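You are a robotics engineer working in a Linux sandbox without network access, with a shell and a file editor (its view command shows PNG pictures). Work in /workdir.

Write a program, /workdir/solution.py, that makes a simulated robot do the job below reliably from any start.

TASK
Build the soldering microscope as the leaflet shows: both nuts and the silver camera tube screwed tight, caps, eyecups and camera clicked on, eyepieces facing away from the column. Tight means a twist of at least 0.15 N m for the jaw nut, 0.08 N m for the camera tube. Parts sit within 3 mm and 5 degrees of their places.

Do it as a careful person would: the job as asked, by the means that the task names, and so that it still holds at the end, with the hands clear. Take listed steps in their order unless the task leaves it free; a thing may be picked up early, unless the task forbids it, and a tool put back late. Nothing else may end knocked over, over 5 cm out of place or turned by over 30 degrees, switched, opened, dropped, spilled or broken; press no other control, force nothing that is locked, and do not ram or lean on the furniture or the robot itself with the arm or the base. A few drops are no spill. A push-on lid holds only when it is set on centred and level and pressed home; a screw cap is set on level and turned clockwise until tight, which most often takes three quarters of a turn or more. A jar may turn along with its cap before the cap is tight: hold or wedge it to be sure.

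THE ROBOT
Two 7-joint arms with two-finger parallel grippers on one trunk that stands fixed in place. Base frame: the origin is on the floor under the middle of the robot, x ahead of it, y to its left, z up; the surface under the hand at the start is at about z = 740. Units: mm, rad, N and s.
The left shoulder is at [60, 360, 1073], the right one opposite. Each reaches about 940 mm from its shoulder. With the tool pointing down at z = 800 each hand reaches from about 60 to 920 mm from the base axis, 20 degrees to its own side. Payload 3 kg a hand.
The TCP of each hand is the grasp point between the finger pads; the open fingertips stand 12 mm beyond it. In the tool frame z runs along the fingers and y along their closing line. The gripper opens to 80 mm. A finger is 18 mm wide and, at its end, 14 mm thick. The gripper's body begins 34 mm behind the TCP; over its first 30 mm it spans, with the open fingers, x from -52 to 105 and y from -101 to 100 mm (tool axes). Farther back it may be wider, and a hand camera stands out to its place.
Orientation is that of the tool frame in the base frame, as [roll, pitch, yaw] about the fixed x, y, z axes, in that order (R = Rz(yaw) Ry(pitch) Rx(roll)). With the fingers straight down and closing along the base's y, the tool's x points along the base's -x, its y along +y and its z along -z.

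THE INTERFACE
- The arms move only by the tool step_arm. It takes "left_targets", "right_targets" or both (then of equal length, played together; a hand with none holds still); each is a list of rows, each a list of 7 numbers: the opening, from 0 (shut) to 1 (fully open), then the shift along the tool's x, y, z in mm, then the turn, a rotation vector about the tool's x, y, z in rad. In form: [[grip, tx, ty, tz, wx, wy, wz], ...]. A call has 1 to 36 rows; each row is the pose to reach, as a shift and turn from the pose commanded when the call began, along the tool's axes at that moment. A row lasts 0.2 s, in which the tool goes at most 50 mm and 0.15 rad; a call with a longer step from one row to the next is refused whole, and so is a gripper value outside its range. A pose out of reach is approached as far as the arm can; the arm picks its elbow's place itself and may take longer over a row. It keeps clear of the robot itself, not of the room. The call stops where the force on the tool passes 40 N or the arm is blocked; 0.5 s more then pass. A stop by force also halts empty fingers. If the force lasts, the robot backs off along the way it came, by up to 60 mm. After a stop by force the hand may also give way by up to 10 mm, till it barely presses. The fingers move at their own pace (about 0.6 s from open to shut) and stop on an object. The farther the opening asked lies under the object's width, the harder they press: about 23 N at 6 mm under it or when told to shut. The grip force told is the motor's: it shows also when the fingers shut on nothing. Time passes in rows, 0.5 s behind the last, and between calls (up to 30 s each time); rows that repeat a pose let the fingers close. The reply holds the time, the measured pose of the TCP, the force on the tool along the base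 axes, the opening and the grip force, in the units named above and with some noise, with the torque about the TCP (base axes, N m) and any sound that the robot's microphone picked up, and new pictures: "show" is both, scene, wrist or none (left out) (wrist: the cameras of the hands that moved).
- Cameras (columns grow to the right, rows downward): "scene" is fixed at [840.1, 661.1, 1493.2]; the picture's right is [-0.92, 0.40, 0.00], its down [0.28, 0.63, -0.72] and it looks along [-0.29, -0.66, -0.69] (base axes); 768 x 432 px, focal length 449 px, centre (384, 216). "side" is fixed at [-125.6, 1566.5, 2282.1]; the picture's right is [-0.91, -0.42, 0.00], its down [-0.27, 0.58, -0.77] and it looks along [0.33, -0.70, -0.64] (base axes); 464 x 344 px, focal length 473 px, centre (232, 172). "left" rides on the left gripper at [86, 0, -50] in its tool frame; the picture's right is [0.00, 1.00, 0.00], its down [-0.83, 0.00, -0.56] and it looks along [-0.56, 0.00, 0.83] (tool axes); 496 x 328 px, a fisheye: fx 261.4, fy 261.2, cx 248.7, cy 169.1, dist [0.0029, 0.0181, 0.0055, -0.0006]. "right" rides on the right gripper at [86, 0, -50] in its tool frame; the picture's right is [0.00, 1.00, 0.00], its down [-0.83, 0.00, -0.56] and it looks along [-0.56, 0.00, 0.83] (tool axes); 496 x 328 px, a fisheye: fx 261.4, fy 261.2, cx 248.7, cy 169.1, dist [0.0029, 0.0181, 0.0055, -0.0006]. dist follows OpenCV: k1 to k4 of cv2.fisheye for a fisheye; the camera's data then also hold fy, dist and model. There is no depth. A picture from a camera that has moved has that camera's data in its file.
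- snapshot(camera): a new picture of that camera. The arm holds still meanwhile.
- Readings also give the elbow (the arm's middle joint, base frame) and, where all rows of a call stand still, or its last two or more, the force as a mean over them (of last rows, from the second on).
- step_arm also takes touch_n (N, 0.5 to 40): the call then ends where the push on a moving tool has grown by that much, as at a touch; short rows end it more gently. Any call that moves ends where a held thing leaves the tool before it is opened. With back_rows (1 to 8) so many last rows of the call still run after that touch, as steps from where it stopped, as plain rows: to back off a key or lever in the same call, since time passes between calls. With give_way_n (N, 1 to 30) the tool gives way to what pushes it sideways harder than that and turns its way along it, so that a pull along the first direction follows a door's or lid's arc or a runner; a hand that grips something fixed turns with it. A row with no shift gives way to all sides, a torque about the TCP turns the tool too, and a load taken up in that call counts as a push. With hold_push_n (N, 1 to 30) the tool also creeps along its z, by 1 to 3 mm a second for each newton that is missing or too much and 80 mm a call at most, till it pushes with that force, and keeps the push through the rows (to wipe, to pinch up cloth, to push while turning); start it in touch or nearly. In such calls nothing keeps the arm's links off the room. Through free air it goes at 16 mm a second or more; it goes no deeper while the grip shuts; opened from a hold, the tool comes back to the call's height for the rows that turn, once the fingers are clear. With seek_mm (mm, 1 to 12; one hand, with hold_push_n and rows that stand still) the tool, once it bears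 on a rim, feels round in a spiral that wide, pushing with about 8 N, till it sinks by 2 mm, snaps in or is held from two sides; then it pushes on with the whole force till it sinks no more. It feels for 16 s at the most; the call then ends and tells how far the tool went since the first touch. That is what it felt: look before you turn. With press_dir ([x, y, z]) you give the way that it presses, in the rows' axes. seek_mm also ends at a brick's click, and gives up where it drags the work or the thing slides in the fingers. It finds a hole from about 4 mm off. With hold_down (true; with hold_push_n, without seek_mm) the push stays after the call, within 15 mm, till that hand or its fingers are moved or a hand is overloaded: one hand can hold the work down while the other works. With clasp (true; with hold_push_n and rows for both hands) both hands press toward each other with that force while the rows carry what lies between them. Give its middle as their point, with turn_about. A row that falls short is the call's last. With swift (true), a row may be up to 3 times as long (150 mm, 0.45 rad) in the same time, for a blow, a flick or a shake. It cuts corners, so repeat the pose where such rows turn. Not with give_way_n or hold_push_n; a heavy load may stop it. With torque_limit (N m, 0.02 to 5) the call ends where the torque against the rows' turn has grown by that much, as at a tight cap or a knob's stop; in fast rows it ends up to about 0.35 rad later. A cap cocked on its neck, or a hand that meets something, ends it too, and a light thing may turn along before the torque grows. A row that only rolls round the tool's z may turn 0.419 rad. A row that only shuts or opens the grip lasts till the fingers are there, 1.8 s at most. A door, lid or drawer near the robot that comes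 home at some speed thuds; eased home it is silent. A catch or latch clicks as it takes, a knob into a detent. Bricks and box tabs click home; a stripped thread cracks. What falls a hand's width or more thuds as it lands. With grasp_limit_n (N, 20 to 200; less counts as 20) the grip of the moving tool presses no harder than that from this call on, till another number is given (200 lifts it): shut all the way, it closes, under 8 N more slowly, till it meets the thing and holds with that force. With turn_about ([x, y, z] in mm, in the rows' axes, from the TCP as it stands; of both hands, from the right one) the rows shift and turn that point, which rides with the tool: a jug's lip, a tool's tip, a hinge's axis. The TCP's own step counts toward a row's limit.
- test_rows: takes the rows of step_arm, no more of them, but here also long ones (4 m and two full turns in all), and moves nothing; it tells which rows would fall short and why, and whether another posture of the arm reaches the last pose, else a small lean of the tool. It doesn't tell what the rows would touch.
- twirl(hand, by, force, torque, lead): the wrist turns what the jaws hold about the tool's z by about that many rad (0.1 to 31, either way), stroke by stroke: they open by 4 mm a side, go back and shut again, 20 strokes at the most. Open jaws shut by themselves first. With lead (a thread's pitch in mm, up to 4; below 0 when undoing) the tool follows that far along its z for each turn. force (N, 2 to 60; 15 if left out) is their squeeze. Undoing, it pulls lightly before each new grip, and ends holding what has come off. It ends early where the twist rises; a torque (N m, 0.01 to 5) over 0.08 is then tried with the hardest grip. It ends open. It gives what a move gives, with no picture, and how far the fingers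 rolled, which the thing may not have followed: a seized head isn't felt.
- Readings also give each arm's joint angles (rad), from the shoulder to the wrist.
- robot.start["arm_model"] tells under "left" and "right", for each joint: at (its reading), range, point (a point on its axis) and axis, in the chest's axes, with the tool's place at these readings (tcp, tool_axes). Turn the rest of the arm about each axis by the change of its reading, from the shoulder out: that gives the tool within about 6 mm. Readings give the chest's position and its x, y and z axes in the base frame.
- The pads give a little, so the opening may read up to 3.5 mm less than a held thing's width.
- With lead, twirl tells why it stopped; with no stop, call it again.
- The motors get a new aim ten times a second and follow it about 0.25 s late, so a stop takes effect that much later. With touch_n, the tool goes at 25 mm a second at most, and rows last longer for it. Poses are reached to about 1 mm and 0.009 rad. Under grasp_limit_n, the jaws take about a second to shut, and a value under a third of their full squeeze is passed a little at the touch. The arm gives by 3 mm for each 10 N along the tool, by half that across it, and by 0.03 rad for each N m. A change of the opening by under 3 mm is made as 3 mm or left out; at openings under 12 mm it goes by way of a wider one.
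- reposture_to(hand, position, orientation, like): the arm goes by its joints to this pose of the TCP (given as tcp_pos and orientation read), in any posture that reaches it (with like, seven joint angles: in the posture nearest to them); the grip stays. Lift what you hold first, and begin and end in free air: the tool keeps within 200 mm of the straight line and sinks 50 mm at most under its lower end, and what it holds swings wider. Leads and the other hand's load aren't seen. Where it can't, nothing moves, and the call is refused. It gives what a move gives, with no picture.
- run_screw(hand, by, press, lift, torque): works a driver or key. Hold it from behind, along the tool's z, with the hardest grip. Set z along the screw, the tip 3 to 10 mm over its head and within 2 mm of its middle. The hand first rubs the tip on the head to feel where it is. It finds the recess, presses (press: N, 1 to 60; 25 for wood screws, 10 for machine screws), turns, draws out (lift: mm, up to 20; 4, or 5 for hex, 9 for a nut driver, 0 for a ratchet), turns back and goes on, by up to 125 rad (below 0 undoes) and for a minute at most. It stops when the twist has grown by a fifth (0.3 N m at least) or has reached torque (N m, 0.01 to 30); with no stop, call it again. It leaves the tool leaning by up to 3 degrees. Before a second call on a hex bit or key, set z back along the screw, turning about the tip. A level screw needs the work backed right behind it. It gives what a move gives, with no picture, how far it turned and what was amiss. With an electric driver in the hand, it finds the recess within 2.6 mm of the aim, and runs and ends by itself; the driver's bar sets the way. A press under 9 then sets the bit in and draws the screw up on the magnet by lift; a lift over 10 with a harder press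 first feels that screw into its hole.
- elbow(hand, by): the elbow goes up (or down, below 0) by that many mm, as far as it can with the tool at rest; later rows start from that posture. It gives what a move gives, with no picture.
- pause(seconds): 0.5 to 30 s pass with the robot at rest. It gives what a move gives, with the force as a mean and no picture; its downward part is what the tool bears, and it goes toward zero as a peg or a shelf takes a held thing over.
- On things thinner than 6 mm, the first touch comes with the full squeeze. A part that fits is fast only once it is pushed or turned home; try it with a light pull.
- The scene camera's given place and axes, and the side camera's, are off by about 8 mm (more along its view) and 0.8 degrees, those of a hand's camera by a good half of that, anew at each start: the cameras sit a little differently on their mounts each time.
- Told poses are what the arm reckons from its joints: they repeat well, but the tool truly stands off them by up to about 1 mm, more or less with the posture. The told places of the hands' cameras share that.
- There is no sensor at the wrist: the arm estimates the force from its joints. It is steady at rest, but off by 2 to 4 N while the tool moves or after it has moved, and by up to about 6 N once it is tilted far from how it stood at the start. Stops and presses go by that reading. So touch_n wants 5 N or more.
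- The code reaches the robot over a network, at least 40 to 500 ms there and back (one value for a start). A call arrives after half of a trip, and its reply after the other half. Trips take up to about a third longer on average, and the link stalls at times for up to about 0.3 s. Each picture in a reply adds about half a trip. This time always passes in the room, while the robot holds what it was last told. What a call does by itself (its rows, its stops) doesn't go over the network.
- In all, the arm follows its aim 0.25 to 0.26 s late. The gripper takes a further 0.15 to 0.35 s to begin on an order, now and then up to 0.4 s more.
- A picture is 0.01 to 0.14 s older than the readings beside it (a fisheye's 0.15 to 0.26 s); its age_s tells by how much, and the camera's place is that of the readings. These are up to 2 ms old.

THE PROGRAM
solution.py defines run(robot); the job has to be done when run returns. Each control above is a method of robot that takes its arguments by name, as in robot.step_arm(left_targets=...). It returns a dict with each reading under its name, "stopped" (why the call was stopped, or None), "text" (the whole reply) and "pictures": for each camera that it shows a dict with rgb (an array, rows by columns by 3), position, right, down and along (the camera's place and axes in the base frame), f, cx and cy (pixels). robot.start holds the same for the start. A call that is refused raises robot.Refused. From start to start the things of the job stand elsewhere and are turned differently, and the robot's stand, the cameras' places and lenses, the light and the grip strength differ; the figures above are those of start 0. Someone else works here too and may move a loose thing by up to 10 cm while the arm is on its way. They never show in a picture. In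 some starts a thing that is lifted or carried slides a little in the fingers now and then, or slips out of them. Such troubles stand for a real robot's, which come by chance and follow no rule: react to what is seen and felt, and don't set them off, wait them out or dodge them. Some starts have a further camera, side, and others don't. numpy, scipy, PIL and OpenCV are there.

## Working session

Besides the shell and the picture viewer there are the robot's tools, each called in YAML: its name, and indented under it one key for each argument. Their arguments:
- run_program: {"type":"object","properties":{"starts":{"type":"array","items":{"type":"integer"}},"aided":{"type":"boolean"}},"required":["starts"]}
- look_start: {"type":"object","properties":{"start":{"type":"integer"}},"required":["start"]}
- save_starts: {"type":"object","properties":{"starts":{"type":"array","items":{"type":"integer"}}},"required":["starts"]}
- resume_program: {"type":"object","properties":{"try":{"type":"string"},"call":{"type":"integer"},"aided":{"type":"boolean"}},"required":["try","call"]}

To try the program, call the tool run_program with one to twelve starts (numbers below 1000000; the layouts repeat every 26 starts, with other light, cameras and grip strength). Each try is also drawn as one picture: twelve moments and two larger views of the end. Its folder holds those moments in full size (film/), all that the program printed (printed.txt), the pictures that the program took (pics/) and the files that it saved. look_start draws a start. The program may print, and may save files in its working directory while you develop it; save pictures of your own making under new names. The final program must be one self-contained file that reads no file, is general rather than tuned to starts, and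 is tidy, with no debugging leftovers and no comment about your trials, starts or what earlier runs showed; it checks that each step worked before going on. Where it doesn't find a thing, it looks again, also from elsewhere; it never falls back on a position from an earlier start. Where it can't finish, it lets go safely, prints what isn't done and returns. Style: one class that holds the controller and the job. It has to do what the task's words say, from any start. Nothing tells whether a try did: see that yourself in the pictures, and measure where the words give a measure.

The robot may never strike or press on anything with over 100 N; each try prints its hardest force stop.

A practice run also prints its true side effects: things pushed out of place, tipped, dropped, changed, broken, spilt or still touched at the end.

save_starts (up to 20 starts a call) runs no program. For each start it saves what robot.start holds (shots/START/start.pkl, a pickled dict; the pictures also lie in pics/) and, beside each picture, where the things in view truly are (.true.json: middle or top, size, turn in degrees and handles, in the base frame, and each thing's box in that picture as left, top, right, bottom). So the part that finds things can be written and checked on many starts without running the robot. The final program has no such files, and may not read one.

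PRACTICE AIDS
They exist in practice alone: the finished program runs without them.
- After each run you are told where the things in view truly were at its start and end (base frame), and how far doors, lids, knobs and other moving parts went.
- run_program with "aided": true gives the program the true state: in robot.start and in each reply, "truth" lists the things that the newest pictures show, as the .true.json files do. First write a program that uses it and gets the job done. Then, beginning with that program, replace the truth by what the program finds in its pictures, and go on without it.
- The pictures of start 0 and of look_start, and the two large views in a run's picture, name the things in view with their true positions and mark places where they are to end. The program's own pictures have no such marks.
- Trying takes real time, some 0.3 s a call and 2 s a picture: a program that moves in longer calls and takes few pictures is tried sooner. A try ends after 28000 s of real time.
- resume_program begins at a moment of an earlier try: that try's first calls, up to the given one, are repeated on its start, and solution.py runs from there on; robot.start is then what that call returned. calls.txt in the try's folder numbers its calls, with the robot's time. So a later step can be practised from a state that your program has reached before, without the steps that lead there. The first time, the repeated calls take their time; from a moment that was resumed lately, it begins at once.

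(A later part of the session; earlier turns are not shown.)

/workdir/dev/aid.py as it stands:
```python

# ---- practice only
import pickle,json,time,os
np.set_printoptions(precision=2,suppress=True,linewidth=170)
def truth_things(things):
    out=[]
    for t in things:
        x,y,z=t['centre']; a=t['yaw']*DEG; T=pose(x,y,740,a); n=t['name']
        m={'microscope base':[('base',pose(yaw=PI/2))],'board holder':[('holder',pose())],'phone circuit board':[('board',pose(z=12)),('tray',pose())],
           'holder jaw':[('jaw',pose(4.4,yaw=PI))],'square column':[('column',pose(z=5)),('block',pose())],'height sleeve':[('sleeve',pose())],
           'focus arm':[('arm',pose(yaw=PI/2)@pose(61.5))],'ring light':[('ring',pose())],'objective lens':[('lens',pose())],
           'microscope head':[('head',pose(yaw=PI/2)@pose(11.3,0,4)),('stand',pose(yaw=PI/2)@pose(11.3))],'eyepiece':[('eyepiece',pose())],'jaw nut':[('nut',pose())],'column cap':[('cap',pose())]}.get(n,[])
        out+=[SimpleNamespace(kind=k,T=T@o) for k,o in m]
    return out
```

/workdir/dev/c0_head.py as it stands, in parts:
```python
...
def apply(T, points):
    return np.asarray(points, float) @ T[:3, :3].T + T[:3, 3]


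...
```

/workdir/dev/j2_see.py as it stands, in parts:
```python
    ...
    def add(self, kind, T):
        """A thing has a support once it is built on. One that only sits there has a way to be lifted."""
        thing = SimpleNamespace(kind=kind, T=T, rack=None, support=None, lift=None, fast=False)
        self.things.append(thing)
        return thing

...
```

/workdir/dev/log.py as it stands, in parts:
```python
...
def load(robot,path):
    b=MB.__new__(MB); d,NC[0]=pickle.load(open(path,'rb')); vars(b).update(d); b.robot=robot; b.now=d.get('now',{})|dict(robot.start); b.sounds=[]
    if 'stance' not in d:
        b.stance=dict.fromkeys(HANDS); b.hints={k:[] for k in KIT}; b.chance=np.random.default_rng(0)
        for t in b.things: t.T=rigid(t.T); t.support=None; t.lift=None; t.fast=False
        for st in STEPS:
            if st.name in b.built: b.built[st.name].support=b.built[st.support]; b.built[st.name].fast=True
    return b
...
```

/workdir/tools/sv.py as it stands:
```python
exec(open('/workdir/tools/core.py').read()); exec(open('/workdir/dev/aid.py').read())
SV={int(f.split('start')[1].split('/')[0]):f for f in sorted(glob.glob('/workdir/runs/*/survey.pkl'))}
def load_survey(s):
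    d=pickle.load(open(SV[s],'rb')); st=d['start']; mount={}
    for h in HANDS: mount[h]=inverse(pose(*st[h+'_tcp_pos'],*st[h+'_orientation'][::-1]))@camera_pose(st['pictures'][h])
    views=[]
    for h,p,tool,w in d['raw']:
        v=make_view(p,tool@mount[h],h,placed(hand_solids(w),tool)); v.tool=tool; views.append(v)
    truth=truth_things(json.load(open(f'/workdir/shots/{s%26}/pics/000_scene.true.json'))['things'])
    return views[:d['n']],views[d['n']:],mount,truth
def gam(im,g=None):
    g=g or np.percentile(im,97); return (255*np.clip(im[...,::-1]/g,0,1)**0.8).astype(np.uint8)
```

View /workdir/view/a.png

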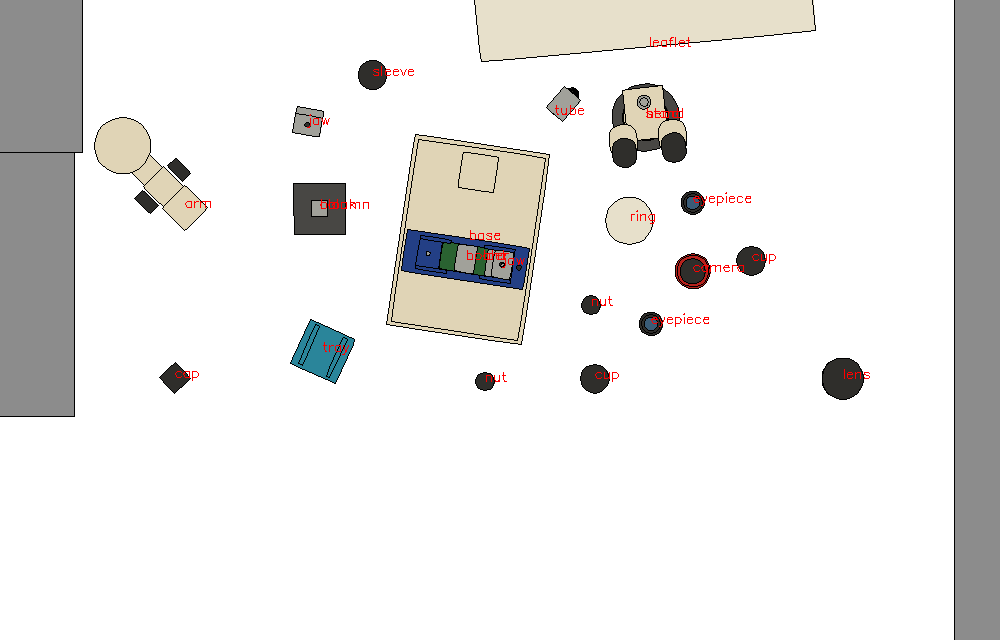

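```bash
cd /workdir; export OMP_NUM_THREADS=1 OPENBLAS_NUM_THREADS=1; cat > tools/moved.py <<'E'
exec(open('/workdir/tools/sv.py').read())
for n in sys.argv[1:]:
  for d in sorted(glob.glob(f'/workdir/runs/{n}*')):
    TR=pickle.load(open(d+'/truth.pkl','rb')); seen=set(); lastseen={}
    for c,truth,things,tools in TR:
        if c<50: continue
        for t in truth:
            p=np.array(t['centre'])
            if t['foot_top_z'][0]<753 and t['name'] in('holder jaw','jaw nut','eyepiece','column cap','ring light','objective lens','height sleeve','board holder','focus arm','square column','microscope head','phone circuit board'):
                k={'holder jaw':'jaw','jaw nut':'nut','column cap':'cap','ring light':'ring','objective lens':'lens','phone circuit board':'board'}.get(t['name'],t['name'].split()[-1])
                ds=[np.linalg.norm((apply(T,{'arm':[-62,0,0],'head':[-11,0,0]}.get(k,[0,0,0]))-p)[:2]) for kk,T,h,_ in things if kk==k]
                key=(k,tuple((p[:2]/10).round()))
                if ds and min(ds)>12 and key not in seen and not any(h and kk==k for kk,T,h,_ in things):
                    seen.add(key); print(d[-11:],'#',c,k,p,round(min(ds)),'tilt',t['tilt'],'last ok',lastseen.get(k))
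                elif ds and min(ds)<12: lastseen[k]=c
E
python tools/moved.py 028; grep -h "^\* pick" runs/028*/trace.txt | grep -E " -?0.2 [0-9.]+ [0-9.]+$" | head; grep -E "^\* pick" runs/028_start10/trace.txt | head -8 | cut -c1-70; python - <<'E'
import pickle
for c,t,_,tl in pickle.load(open('/workdir/runs/028_start10/truth.pkl','rb')):
    e=[x['centre'][:2] for x in t if x['name']=='eyepiece' and x['centre'][1]>-200]
    if e and 140<c<330: print(c,e[0],end='; ')
E
```

```text
028_start10 # 292 eyepiece [472. -99. 763.] 57 tilt 0 last ok 188
028_start11 # 58 jaw [558. 373. 745.] 67 tilt 0 last ok 58
028_start12 # 59 jaw [516. 269. 745.] 183 tilt 0 last ok None
028_start13 # 60 jaw [611. 140. 745.] 206 tilt 0 last ok None
028_start14 # 60 jaw [520. 334. 745.] 213 tilt 0 last ok None
028_start16 # 63 jaw [414. 187. 745.] 246 tilt 0 last ok 63
028_start16 # 150 jaw [508. 392. 745.] 54 tilt 0 last ok 149
028_start17 # 54 jaw [775. 244. 745.] 482 tilt 0 last ok 54
028_start18 # 61 jaw [848. 265. 745.] 280 tilt 0 last ok None
* pick holder [627.02 145.14 739.18] left 15 [31.  0. 27.] 0.0 0.2 0.5
* pick board [498.71 116.77 751.67] right 0 [0.  0.  7.8] 0.0 0.1 1.9
* pick jaw [547.41 336.21 740.04] left 0 [ 0.   0.  14.8] 0.0 0.4 1.0
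* pick jaw [518.88 188.29 740.06] left 0 [ 0.   0.  14.8] 0.0 0.5 0.9
* pick nut [518.73  47.51 740.07] left 15 [ 0.   0.  15.8] 0.0 0.7 0.3
* pick nut [461.23 -45.03 739.96] left 0 [ 0.   0.  13.8] 0.0 0.8 0.0
* pick column [779.77 110.93 744.7 ] left 30 [  0.   0. 183.] 0.0 0.2 
* pick sleeve [852.81 287.29 739.8 ] left 70 [ 0.  0. 58.] 0.0 5.0 3.0
144 [527.0, -84.0]; 146 [527.0, -84.0]; 147 [527.0, -84.0]; 148 [527.0, -84.0]; 150 [527.0, -84.0]; 157 [527.0, -84.0]; 158 [527.0, -84.0]; 159 [527.0, -84.0]; 162 [527.0, -84.0]; 163 [527.0, -84.0]; 168 [527.0, -84.0]; 170 [527.0, -84.0]; 171 [527.0, -84.0]; 172 [527.0, -84.0]; 174 [527.0, -84.0]; 181 [527.0, -84.0]; 182 [527.0, -84.0]; 183 [527.0, -84.0]; 186 [527.0, -84.0]; 187 [527.0, -84.0]; 188 [527.0, -84.0]; 292 [472.0, -99.0]; 293 [472.0, -99.0]; 298 [472.0, -101.0]; 300 [472.0, -101.0]; 301 [472.0, -101.0]; 302 [472.0, -101.0]; 304 [472.0, -101.0]; 311 [472.0, -101.0]; 312 [472.0, -101.0]; 313 [472.0, -101.0]; 316 [472.0, -101.0]; 317 [472.0, -101.0]; 318 [472.0, -101.0]; 
```

```bash
cd /workdir; ls; ls dev tools; wc -l dev/*.py
```

```text
__pycache__
dev
pics
runs
shots
solution.py
start0
tools
view
dev:
aid.py
ba2.pkl
c0_head.py
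c1_kin.py
c2_solid.py
c3_view.py
c4_hand.py
c5_parts.py
c6_fit.py
c7_search.py
c8_plan.py
dims.py
e1.py
e2.py
e3.py
e4.py
e5.py
j1_core.py
j2_see.py
j3_plan.py
j4_hands.py
j5_screw.py
j6_job.py
lib0.py
log.py
old
r1.py

tools:
ba.py
build.sh
core.py
crops.py
dimfit.py
ed.py
geo.py
held.py
mock.py
mon.sh
mont.py
moved.py
offs.py
plan.py
rec.py
refit.py
sv.py
top.py
up.py
    14 dev/aid.py
    95 dev/c0_head.py
    81 dev/c1_kin.py
   171 dev/c2_solid.py
   130 dev/c3_view.py
    51 dev/c4_hand.py
   205 dev/c5_parts.py
   127 dev/c6_fit.py
   114 dev/c7_search.py
    72 dev/c8_plan.py
    52 dev/dims.py
    15 dev/e1.py
    41 dev/e2.py
    58 dev/e3.py
    39 dev/e4.py
    22 dev/e5.py
   217 dev/j1_core.py
   141 dev/j2_see.py
   122 dev/j3_plan.py
   230 dev/j4_hands.py
   162 dev/j5_screw.py
    78 dev/j6_job.py
    41 dev/lib0.py
    84 dev/log.py
    15 dev/r1.py
  2377 total
```

```bash
cd /workdir; cat dev/j1_core.py dev/j2_see.py
```

```text
# ---------------------------------------------------------------- the controller and the job

class MicroscopeBuilder:
    """Drives the two arms and builds the microscope. A step that goes wrong raises RuntimeError."""

    def __init__(self, robot):
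        self.robot = robot
        self.now, self.sounds = dict(robot.start), []
        self.arms, self.aim, self.opening, self.mount = {}, {}, {}, {}
        for hand in HANDS:
            arm = read_arm(robot.start["arm_model"][hand], robot.start["chest position"])
            arm.pedestal = solid("unknown", 90, 600, 1170, pose(*arm.point[0][:2]))
            arm.side = np.sign(arm.point[0][1])
            self.arms[hand] = arm
            self.aim[hand] = self.tool(hand)
            self.opening[hand] = FULLY_OPEN
            self.mount[hand] = inverse(self.tool(hand)) @ camera_pose(robot.start["pictures"][hand])
        self.held, self.stance = dict.fromkeys(HANDS), dict.fromkeys(HANDS)
        self.things, self.built, self.hints = [], {}, {kind: [] for kind in KIT}
        self.room, self.bounds = UNSEEN_ROOM, None
        self.chance = np.random.default_rng(0)

    # ------------------------------------------------------------ readings and plain moves

    def call(self, control, **options):
        try:
            reply = getattr(self.robot, control)(**options)
        except self.robot.Refused as refusal:
            raise RuntimeError(f"{control} was refused: {refusal}") from refusal
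        self.now.update(reply)
        self.sounds += [line for line in reply["text"].splitlines() if line.startswith("heard")]
        return reply

    def tool(self, hand):
        return pose(*self.now[hand + "_tcp_pos"], *self.now[hand + "_orientation"][::-1])

    def joints(self, hand):
        return np.array(self.now[hand + "_joint angles"], float)

    def glide(self, hand, goal=None, opening=None, step=40.0, rest=0, **options):
        """Sets the fingers, then moves the tool straight by so many mm a row. Tells whether it got there.

        Only a move that feels its way may stop short.
        """
        goal = self.aim[hand] if goal is None else goal
        wait = opening is not None
        if wait:
            self.opening[hand] = float(np.clip(opening, 0, FULLY_OPEN))
        while True:
            way = to_twist(inverse(self.aim[hand]) @ goal)
            turn = 0.06 if "torque_limit" in options else 0.41 if abs(way[:5]).max() < 1e-6 else 0.12
            count = max(1, int(np.ceil(max(np.linalg.norm(way[:3]) / step, np.linalg.norm(way[3:]) / turn))))
            shares = np.minimum(np.arange(1 - wait, count + rest + 1) / count, 1)
            rows = [[self.opening[hand] / FULLY_OPEN, *(way * share).tolist()] for share in shares[:36]]
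            reply = self.call("step_arm", **{hand + "_targets": rows}, **options)
            self.aim[hand] = rigid(self.aim[hand] @ from_twist(rows[-1][1:]))
            short = reply["stopped"] or "out of reach" in reply["text"]
            if short or "hold_push_n" in options:
                self.aim[hand] = self.tool(hand)
                if "left the tool" in reply["text"] or not options.keys() & {"touch_n", "hold_push_n", "torque_limit"}:
                    raise RuntimeError(f"the {hand} hand stopped short: {reply['stopped'] or 'out of reach'}")
                return not short
            if len(shares) <= 36:
                return True
            wait = False

    def look(self, hand, goal=None):
        """Moves there and takes a picture with that hand's camera."""
        self.glide(hand, goal, rest=2, show="wrist")
        picture = self.now["pictures"].get(hand) or self.call("snapshot", camera=hand)["pictures"][hand]
        tool = self.tool(hand)
        view = make_view(picture, tool @ self.mount[hand], hand,
                         placed(hand_solids(self.now[hand + "_grip_width"]), tool))
        view.tool = tool
        return view

    # ------------------------------------------------------------ moves through the room

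    def scene(self, *without):
        """The solids of the room and of all things that are not in a hand."""
        skip = [*without, *self.held.values()]
        return join(self.room, *[solids_of(t) for t in self.things if not any(t is s for s in skip)])

    def obstacles(self, hand):
        """The scene, the other arm, and the space in which parts that are missing may stand."""
        other = HANDS[hand == "left"]
        centres = arm_balls(self.arms[other], self.joints(other))[0][0]
        return join(self.scene(), self.arms[other].pedestal, solid("unknown", 115, -110, 15, self.tool(other)),
                    *[solid("unknown", 0.9 * r, -r, r, pose(*c)) for c, r in zip(centres, BALL_RADII)],
                    *[layer(tops(ready_shape(kind)).max()) for kind in GRIPS if self.missing(kind)])

    def riding_points(self, hand):
        """Points on the hand and on what it holds, in the tool frame."""
        points = list(hand_points(self.now[hand + "_grip_width"]))
        if self.held[hand]:
            points.append(apply(self.held[hand].in_hand, surface_points(SHAPES[self.held[hand].kind], 14)))
        return np.vstack(points)

    def posture(self, hand, T, scene, near=None, pull=0.03):
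        """The cost and the joint angles of the best posture at a tool pose."""
        arm = self.arms[hand]
        Q = arm_postures(arm, T)
        if not len(Q):
            return np.inf, None
        near = self.joints(hand) if near is None else near
        costs = posture_costs(arm, Q) + pull * ((Q - near) ** 2).sum(1)
        best = np.argsort(costs)[:60]
        gaps = link_clearance(arm, Q[best], scene)[0]
        costs = np.where(gaps > 5, costs[best] + (np.maximum(55 - gaps, 0) / 30) ** 2, np.inf)
        return costs.min(), Q[best[costs.argmin()]]

    def lifted_postures(self, hand, q, scene):
        """Postures like this one, with the tool higher up and drawn in."""
        arm = self.arms[hand]
        T, found = arm_links(arm, q)[2][0], []
        inward = np.r_[unit(arm.point[0][:2] - T[:2, 3]), 0]
        for height in (900, 990, 1080, 1170, 1260):
            for draw in (0, 50, 120) if height > T[2, 3] + 30 else ():
                cost, lifted = self.posture(hand, shifted(T, inward * draw + UP * (height - T[2, 3])), scene, q, 1.0)
                if cost < 5:
                    found.append(lifted)
                    break
        return found

    def stray_postures(self, hand, start, goal, scene, count):
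        """Postures somewhere between two others, with the tool at chance places over the bench."""
        arm, found = self.arms[hand], []
        for share in self.chance.random(count):
            near = start + share * (goal - start)
            T = pose(yaw=self.chance.normal(0, 0.4)) @ arm_links(arm, near)[2][0]
            T[:3, 3] = self.chance.uniform((250, -400, 950), (700, 400, 1330))
            cost, q = self.posture(hand, T, scene, near, 0.3)
            if cost < 6:
                found.append(q)
        return found

    def route(self, hand, goal):
        """Postures by which the arm gets to the goal posture, clear of everything."""
        arm, points, start = self.arms[hand], self.riding_points(hand), self.joints(hand)
        scene = self.obstacles(hand)

        def gaps(Q):
            links, tools = link_clearance(arm, Q, scene)
            return np.minimum(links, carried_clearance(points, tools, join(scene, arm.pedestal))), tools[:, :3, 3]

        def clear(a, b):
            along, path = gaps(np.linspace(a, b, 3 + int(abs(b - a).max() / 0.05)))
            wanted = np.minimum(*[along[end] - 3 + 0.25 * np.linalg.norm(path - path[end], axis=1) for end in (0, -1)])
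            return (along >= np.minimum(wanted, 28)).all()

        if clear(start, goal):
            return [goal]
        nodes, tried = [start, goal], {(0, 1): False}
        more = self.lifted_postures(hand, start, scene) + self.lifted_postures(hand, goal, scene)
        for _ in range(6):
            nodes += [q for q in more if gaps(q)[0][0] > 18]
            lengths = np.linalg.norm(np.array(nodes)[:, None] - nodes, axis=2) + 0.3
            while True:
                for (i, j), is_clear in tried.items():
                    if not is_clear:
                        lengths[i, j] = lengths[j, i] = 0
                way = shortest_way(lengths)
                untried = [leg for leg in map(tuple, map(sorted, zip(way, way[1:]))) if leg not in tried]
                if not untried:
                    break
                tried[untried[0]] = clear(*[nodes[k] for k in untried[0]])
            if way:
                return [nodes[k] for k in way[1:]]
            more = self.stray_postures(hand, start, goal, scene, 20)
        raise RuntimeError(f"no clear way for the {hand} arm")

    def travel(self, hand, T, q=None):
        """Takes the tool to a pose in free air, round whatever is in the way."""
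        arm = self.arms[hand]
        if q is None:
            cost, q = self.posture(hand, T, self.obstacles(hand))
            if cost == np.inf:
                raise RuntimeError(f"the {hand} arm cannot reach there")
        for via in self.route(hand, q):
            self.stance[hand] = None
            for leg in straight_legs(arm, self.joints(hand), via):
                end = T if leg is q else arm_links(arm, leg)[2][0]
                angles = Rotation.from_matrix(end[:3, :3]).as_euler("xyz")
                reply = self.call("reposture_to", hand=hand, position=end[:3, 3].tolist(),
                                  orientation=angles.tolist(), like=leg.tolist())
                self.aim[hand] = self.tool(hand) if reply["stopped"] else end
                if reply["stopped"]:
                    raise RuntimeError(f"the {hand} arm was stopped: {reply['stopped']}")

    def park(self, hand):
        T = parking_pose(self.arms[hand])
        if np.linalg.norm(self.tool(hand)[:3, 3] - T[:3, 3]) > 20:
            self.travel(hand, T)

    def make_way(self, hand):
        self.park(HANDS[hand == "left"])

    def reach_for(self, stance):
        """Takes a hand to where its straight way to a grasp begins."""
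        hand = stance.hand
        self.make_way(hand)
        self.travel(hand, stance.high, stance.q)
        self.stance[hand] = stance
        if not self.held[hand]:
            self.opening[hand] = opening_for(stance.grip)

    def back_off(self, hand):
        """Draws a hand back along that straight way."""
        stance = self.stance[hand]
        way = unit(stance.way)
        left = (stance.high[:3, 3] - self.aim[hand][:3, 3]) @ way
        if left > 20:
            self.glide(hand, shifted(self.aim[hand], 15 * way), step=5)
        if left > 3:
            self.glide(hand, shifted(self.aim[hand], (stance.high[:3, 3] - self.aim[hand][:3, 3]) @ way * way))

    # ------------------------------------------------------------ finding things

    def look_from(self, hand, point, bearing, slant, distance):
        """A picture of a point from the nearest clear place in that direction, if there is one."""
        self.make_way(hand)
        scene, points = self.obstacles(hand), self.riding_points(hand)
        back = -apply(pose(yaw=bearing, pitch=-slant), [0, 0, -1.0])
        for further in range(0, 240, 30):
            T = aimed_tool(self.mount[hand], point + back * (distance + further), bearing, slant)
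            if carried_clearance(points, T[None], join(scene, self.arms[hand].pedestal))[0] > 30:
                cost, q = self.posture(hand, T, scene)
                if cost < 2.5:
                    self.travel(hand, T, q)
                    return [self.look(hand)]
        return []

    def overview(self, stray=0.0):
        """Pictures from high up that cover the bench, from places that stray so far from the usual."""
        views = []
        for hand in HANDS:
            side = self.arms[hand].side
            for x, y, bearing, slant in OVERVIEW:
                eye = np.r_[[x, y * side] + self.chance.uniform(-stray, stray, 2), 1130]
                views += self.look_from(hand, eye, bearing * side * DEG, slant * DEG, 0)
        return views

    def look_about(self, point):
        """Close pictures of a place from several sides."""
        views = []
        for hand in sorted(HANDS, key=lambda hand: np.linalg.norm(self.arms[hand].point[0] - point)):
            ahead = np.arctan2(*(point - self.arms[hand].point[0])[1::-1])
            for turn, slant in ((-1.1, 0.5), (0, 0.15), (0, 0.7), (1.1, 0.5)) if len(views) < 3 else ():
                views += self.look_from(hand, point, ahead + turn, slant, 200)
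        return views

    def calibrate(self, base, views):
        """Corrects each camera's mount, and the views, by how the base plate looks in them."""
        item = guess(SHAPES["base"], base.T, level_doubt(6, 0.04, 0.7))
        errors = fine_fit([item], views, self.scene(base), (5, 3, 1.5, 0.9), calibrate=True)
        base.T = item.T
        for hand in HANDS:
            self.mount[hand] = self.mount[hand] @ from_twist(errors[hand])
        for view in views:
            view.T = view.tool @ self.mount[view.hand]

    def missing(self, kind):
        return KIT[kind].count - sum(thing.kind == kind for thing in self.things)

    def add(self, kind, T):
        """A thing has a support once it is built on. One that only sits there has a way to be lifted."""
        thing = SimpleNamespace(kind=kind, T=T, rack=None, support=None, lift=None, fast=False)
        self.things.append(thing)
        return thing

    def forget(self, thing, place):
        """Takes a thing for missing, and notes where to look for it first."""
        self.things = [other for other in self.things if other is not thing and other is not thing.rack]
        self.hints[thing.kind] = [np.r_[place[:2], TABLE_Z]]

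    def find_base(self, views):
        """The base is found before the cameras are calibrated, so each trial fit calibrates them."""
        trials = []
        for T in likely_poses(SHAPES["base"], 1, views, self.bounds, {}, 3, self.room):
            for yaw in (0, PI):
                trials.append(guess(SHAPES["base"], T @ pose(yaw=yaw), level_doubt(6, 0.04, 0.7)))
                fine_fit(trials[-1:], best_views(views, T[:3, 3], 8), BENCH, (4, 2, 1), calibrate=True)
        best = max(trials, key=lambda item: item.support, default=None)
        if best is None or best.support < FAINT:
            raise RuntimeError("the base is not found")
        return self.add("base", best.T)

    def candidates(self, kind, views, bounds, maps):
        """Fits of a part at the likeliest places, each with the support for a pose that looks alike."""
        entry, shape, scene = KIT[kind], ready_shape(kind), self.scene()
        turns = entry.turns or int(entry.alike > 1)
        doubt = [4, 15, 0.5, 1e-4, 0.02, 0.02] if kind == "leaflet" else level_doubt(4, 0.1 if turns else 1e-4)
        for T in likely_poses(shape, turns, views, bounds, maps, 4 + 3 * entry.count, scene):
            near = best_views(views, T[:3, 3] + 10 * UP, 6)
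            poses = [T @ pose(yaw=2 * PI * k / entry.alike) for k in range(max(1, entry.alike // max(turns, 1)))]
            *rivals, best = sorted((fit(shape, turned, doubt, near, scene, turned) for turned in poses),
                                   key=lambda item: item.support)
            best.kind, best.rival = kind, rivals[-1].support if rivals else 0.0
            yield best

    def find(self, kinds, views, place=None):
        """Adds the missing things of these kinds that the views show clearly on the bench, all over
        it or round a place, and notes where others may lie."""
        bounds, maps = np.array(self.bounds), {}
        if place is not None:
            bounds = np.clip(np.repeat(place[:2], 2) + [-140, 140, -140, 140], bounds[[0, 0, 2, 2]], bounds[[1, 1, 3, 3]])
        items = [item for kind in filter(self.missing, kinds) for item in self.candidates(kind, views, bounds, maps)]
        hints = {kind: [] for kind in kinds}
        for item in sorted(items, key=lambda item: -item.support):
            kind, points = item.kind, apply(item.T, surface_points(item.shape[item.shape["drawn"]], 10))
            if not self.missing(kind) or distances(join(*map(solids_of, self.things)), points).min() < -4:
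                continue
            close = place is not None and np.linalg.norm(item.T[:3, 3] - place) < 40
            if item.support > CLEAR and (close or kind == "leaflet" or item.rival < 0.85 * item.support):
                thing = self.add(kind, item.T @ KIT[kind].rest)
                thing.rack = KIT[kind].rack and self.add(KIT[kind].rack, item.T)
            elif item.support > (HINT if place is None else FAINT) and not close:
                hints[kind].append(item.T[:3, 3])
        for kind in kinds:
            self.hints[kind] = hints[kind][:3] + self.hints[kind]

    def search(self, kind):
        """Looks for the missing parts of a kind: where they may lie, and then all over the bench."""
        for _ in range(10):
            if not self.missing(kind):
                self.hints[kind] = []
                return
            place = self.hints[kind].pop(0) if self.hints[kind] else None
            views = self.overview(40) if place is None else self.look_about(place)
            if views:
                self.find([kind], views, place)
        raise RuntimeError(f"a {kind} is not found")

    def account_for_parts(self):
        for kinds in SEARCH_ORDER:
            for kind in kinds:
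                self.search(kind)

    def survey(self):
        """Finds the bench, the base and the parts, and calibrates the hand cameras on the way."""
        views = self.overview(0 if self.bounds is None else 40)
        corner = bench_corner(views)
        x, y = corner[:2, 3]
        self.bounds = (x + 12, x + 650, y + 15, y + 1180)
        self.room, self.things = join(BENCH, placed(SURROUNDINGS, corner)), []
        base = self.built["base"] = self.find_base(views)
        self.calibrate(base, views)
        self.find(SEARCH_ORDER[0], views)
        self.find(["leaflet"], views)
        for hand in HANDS[::-1]:
            for bearing, slant in CALIBRATION:
                views += self.look_from(hand, apply(base.T, [10, 0, 25]),
                                        bearing * self.arms[hand].side * DEG, slant * DEG, 200)
        self.calibrate(base, views)
        for kinds in SEARCH_ORDER:
            self.find(kinds, views)
```

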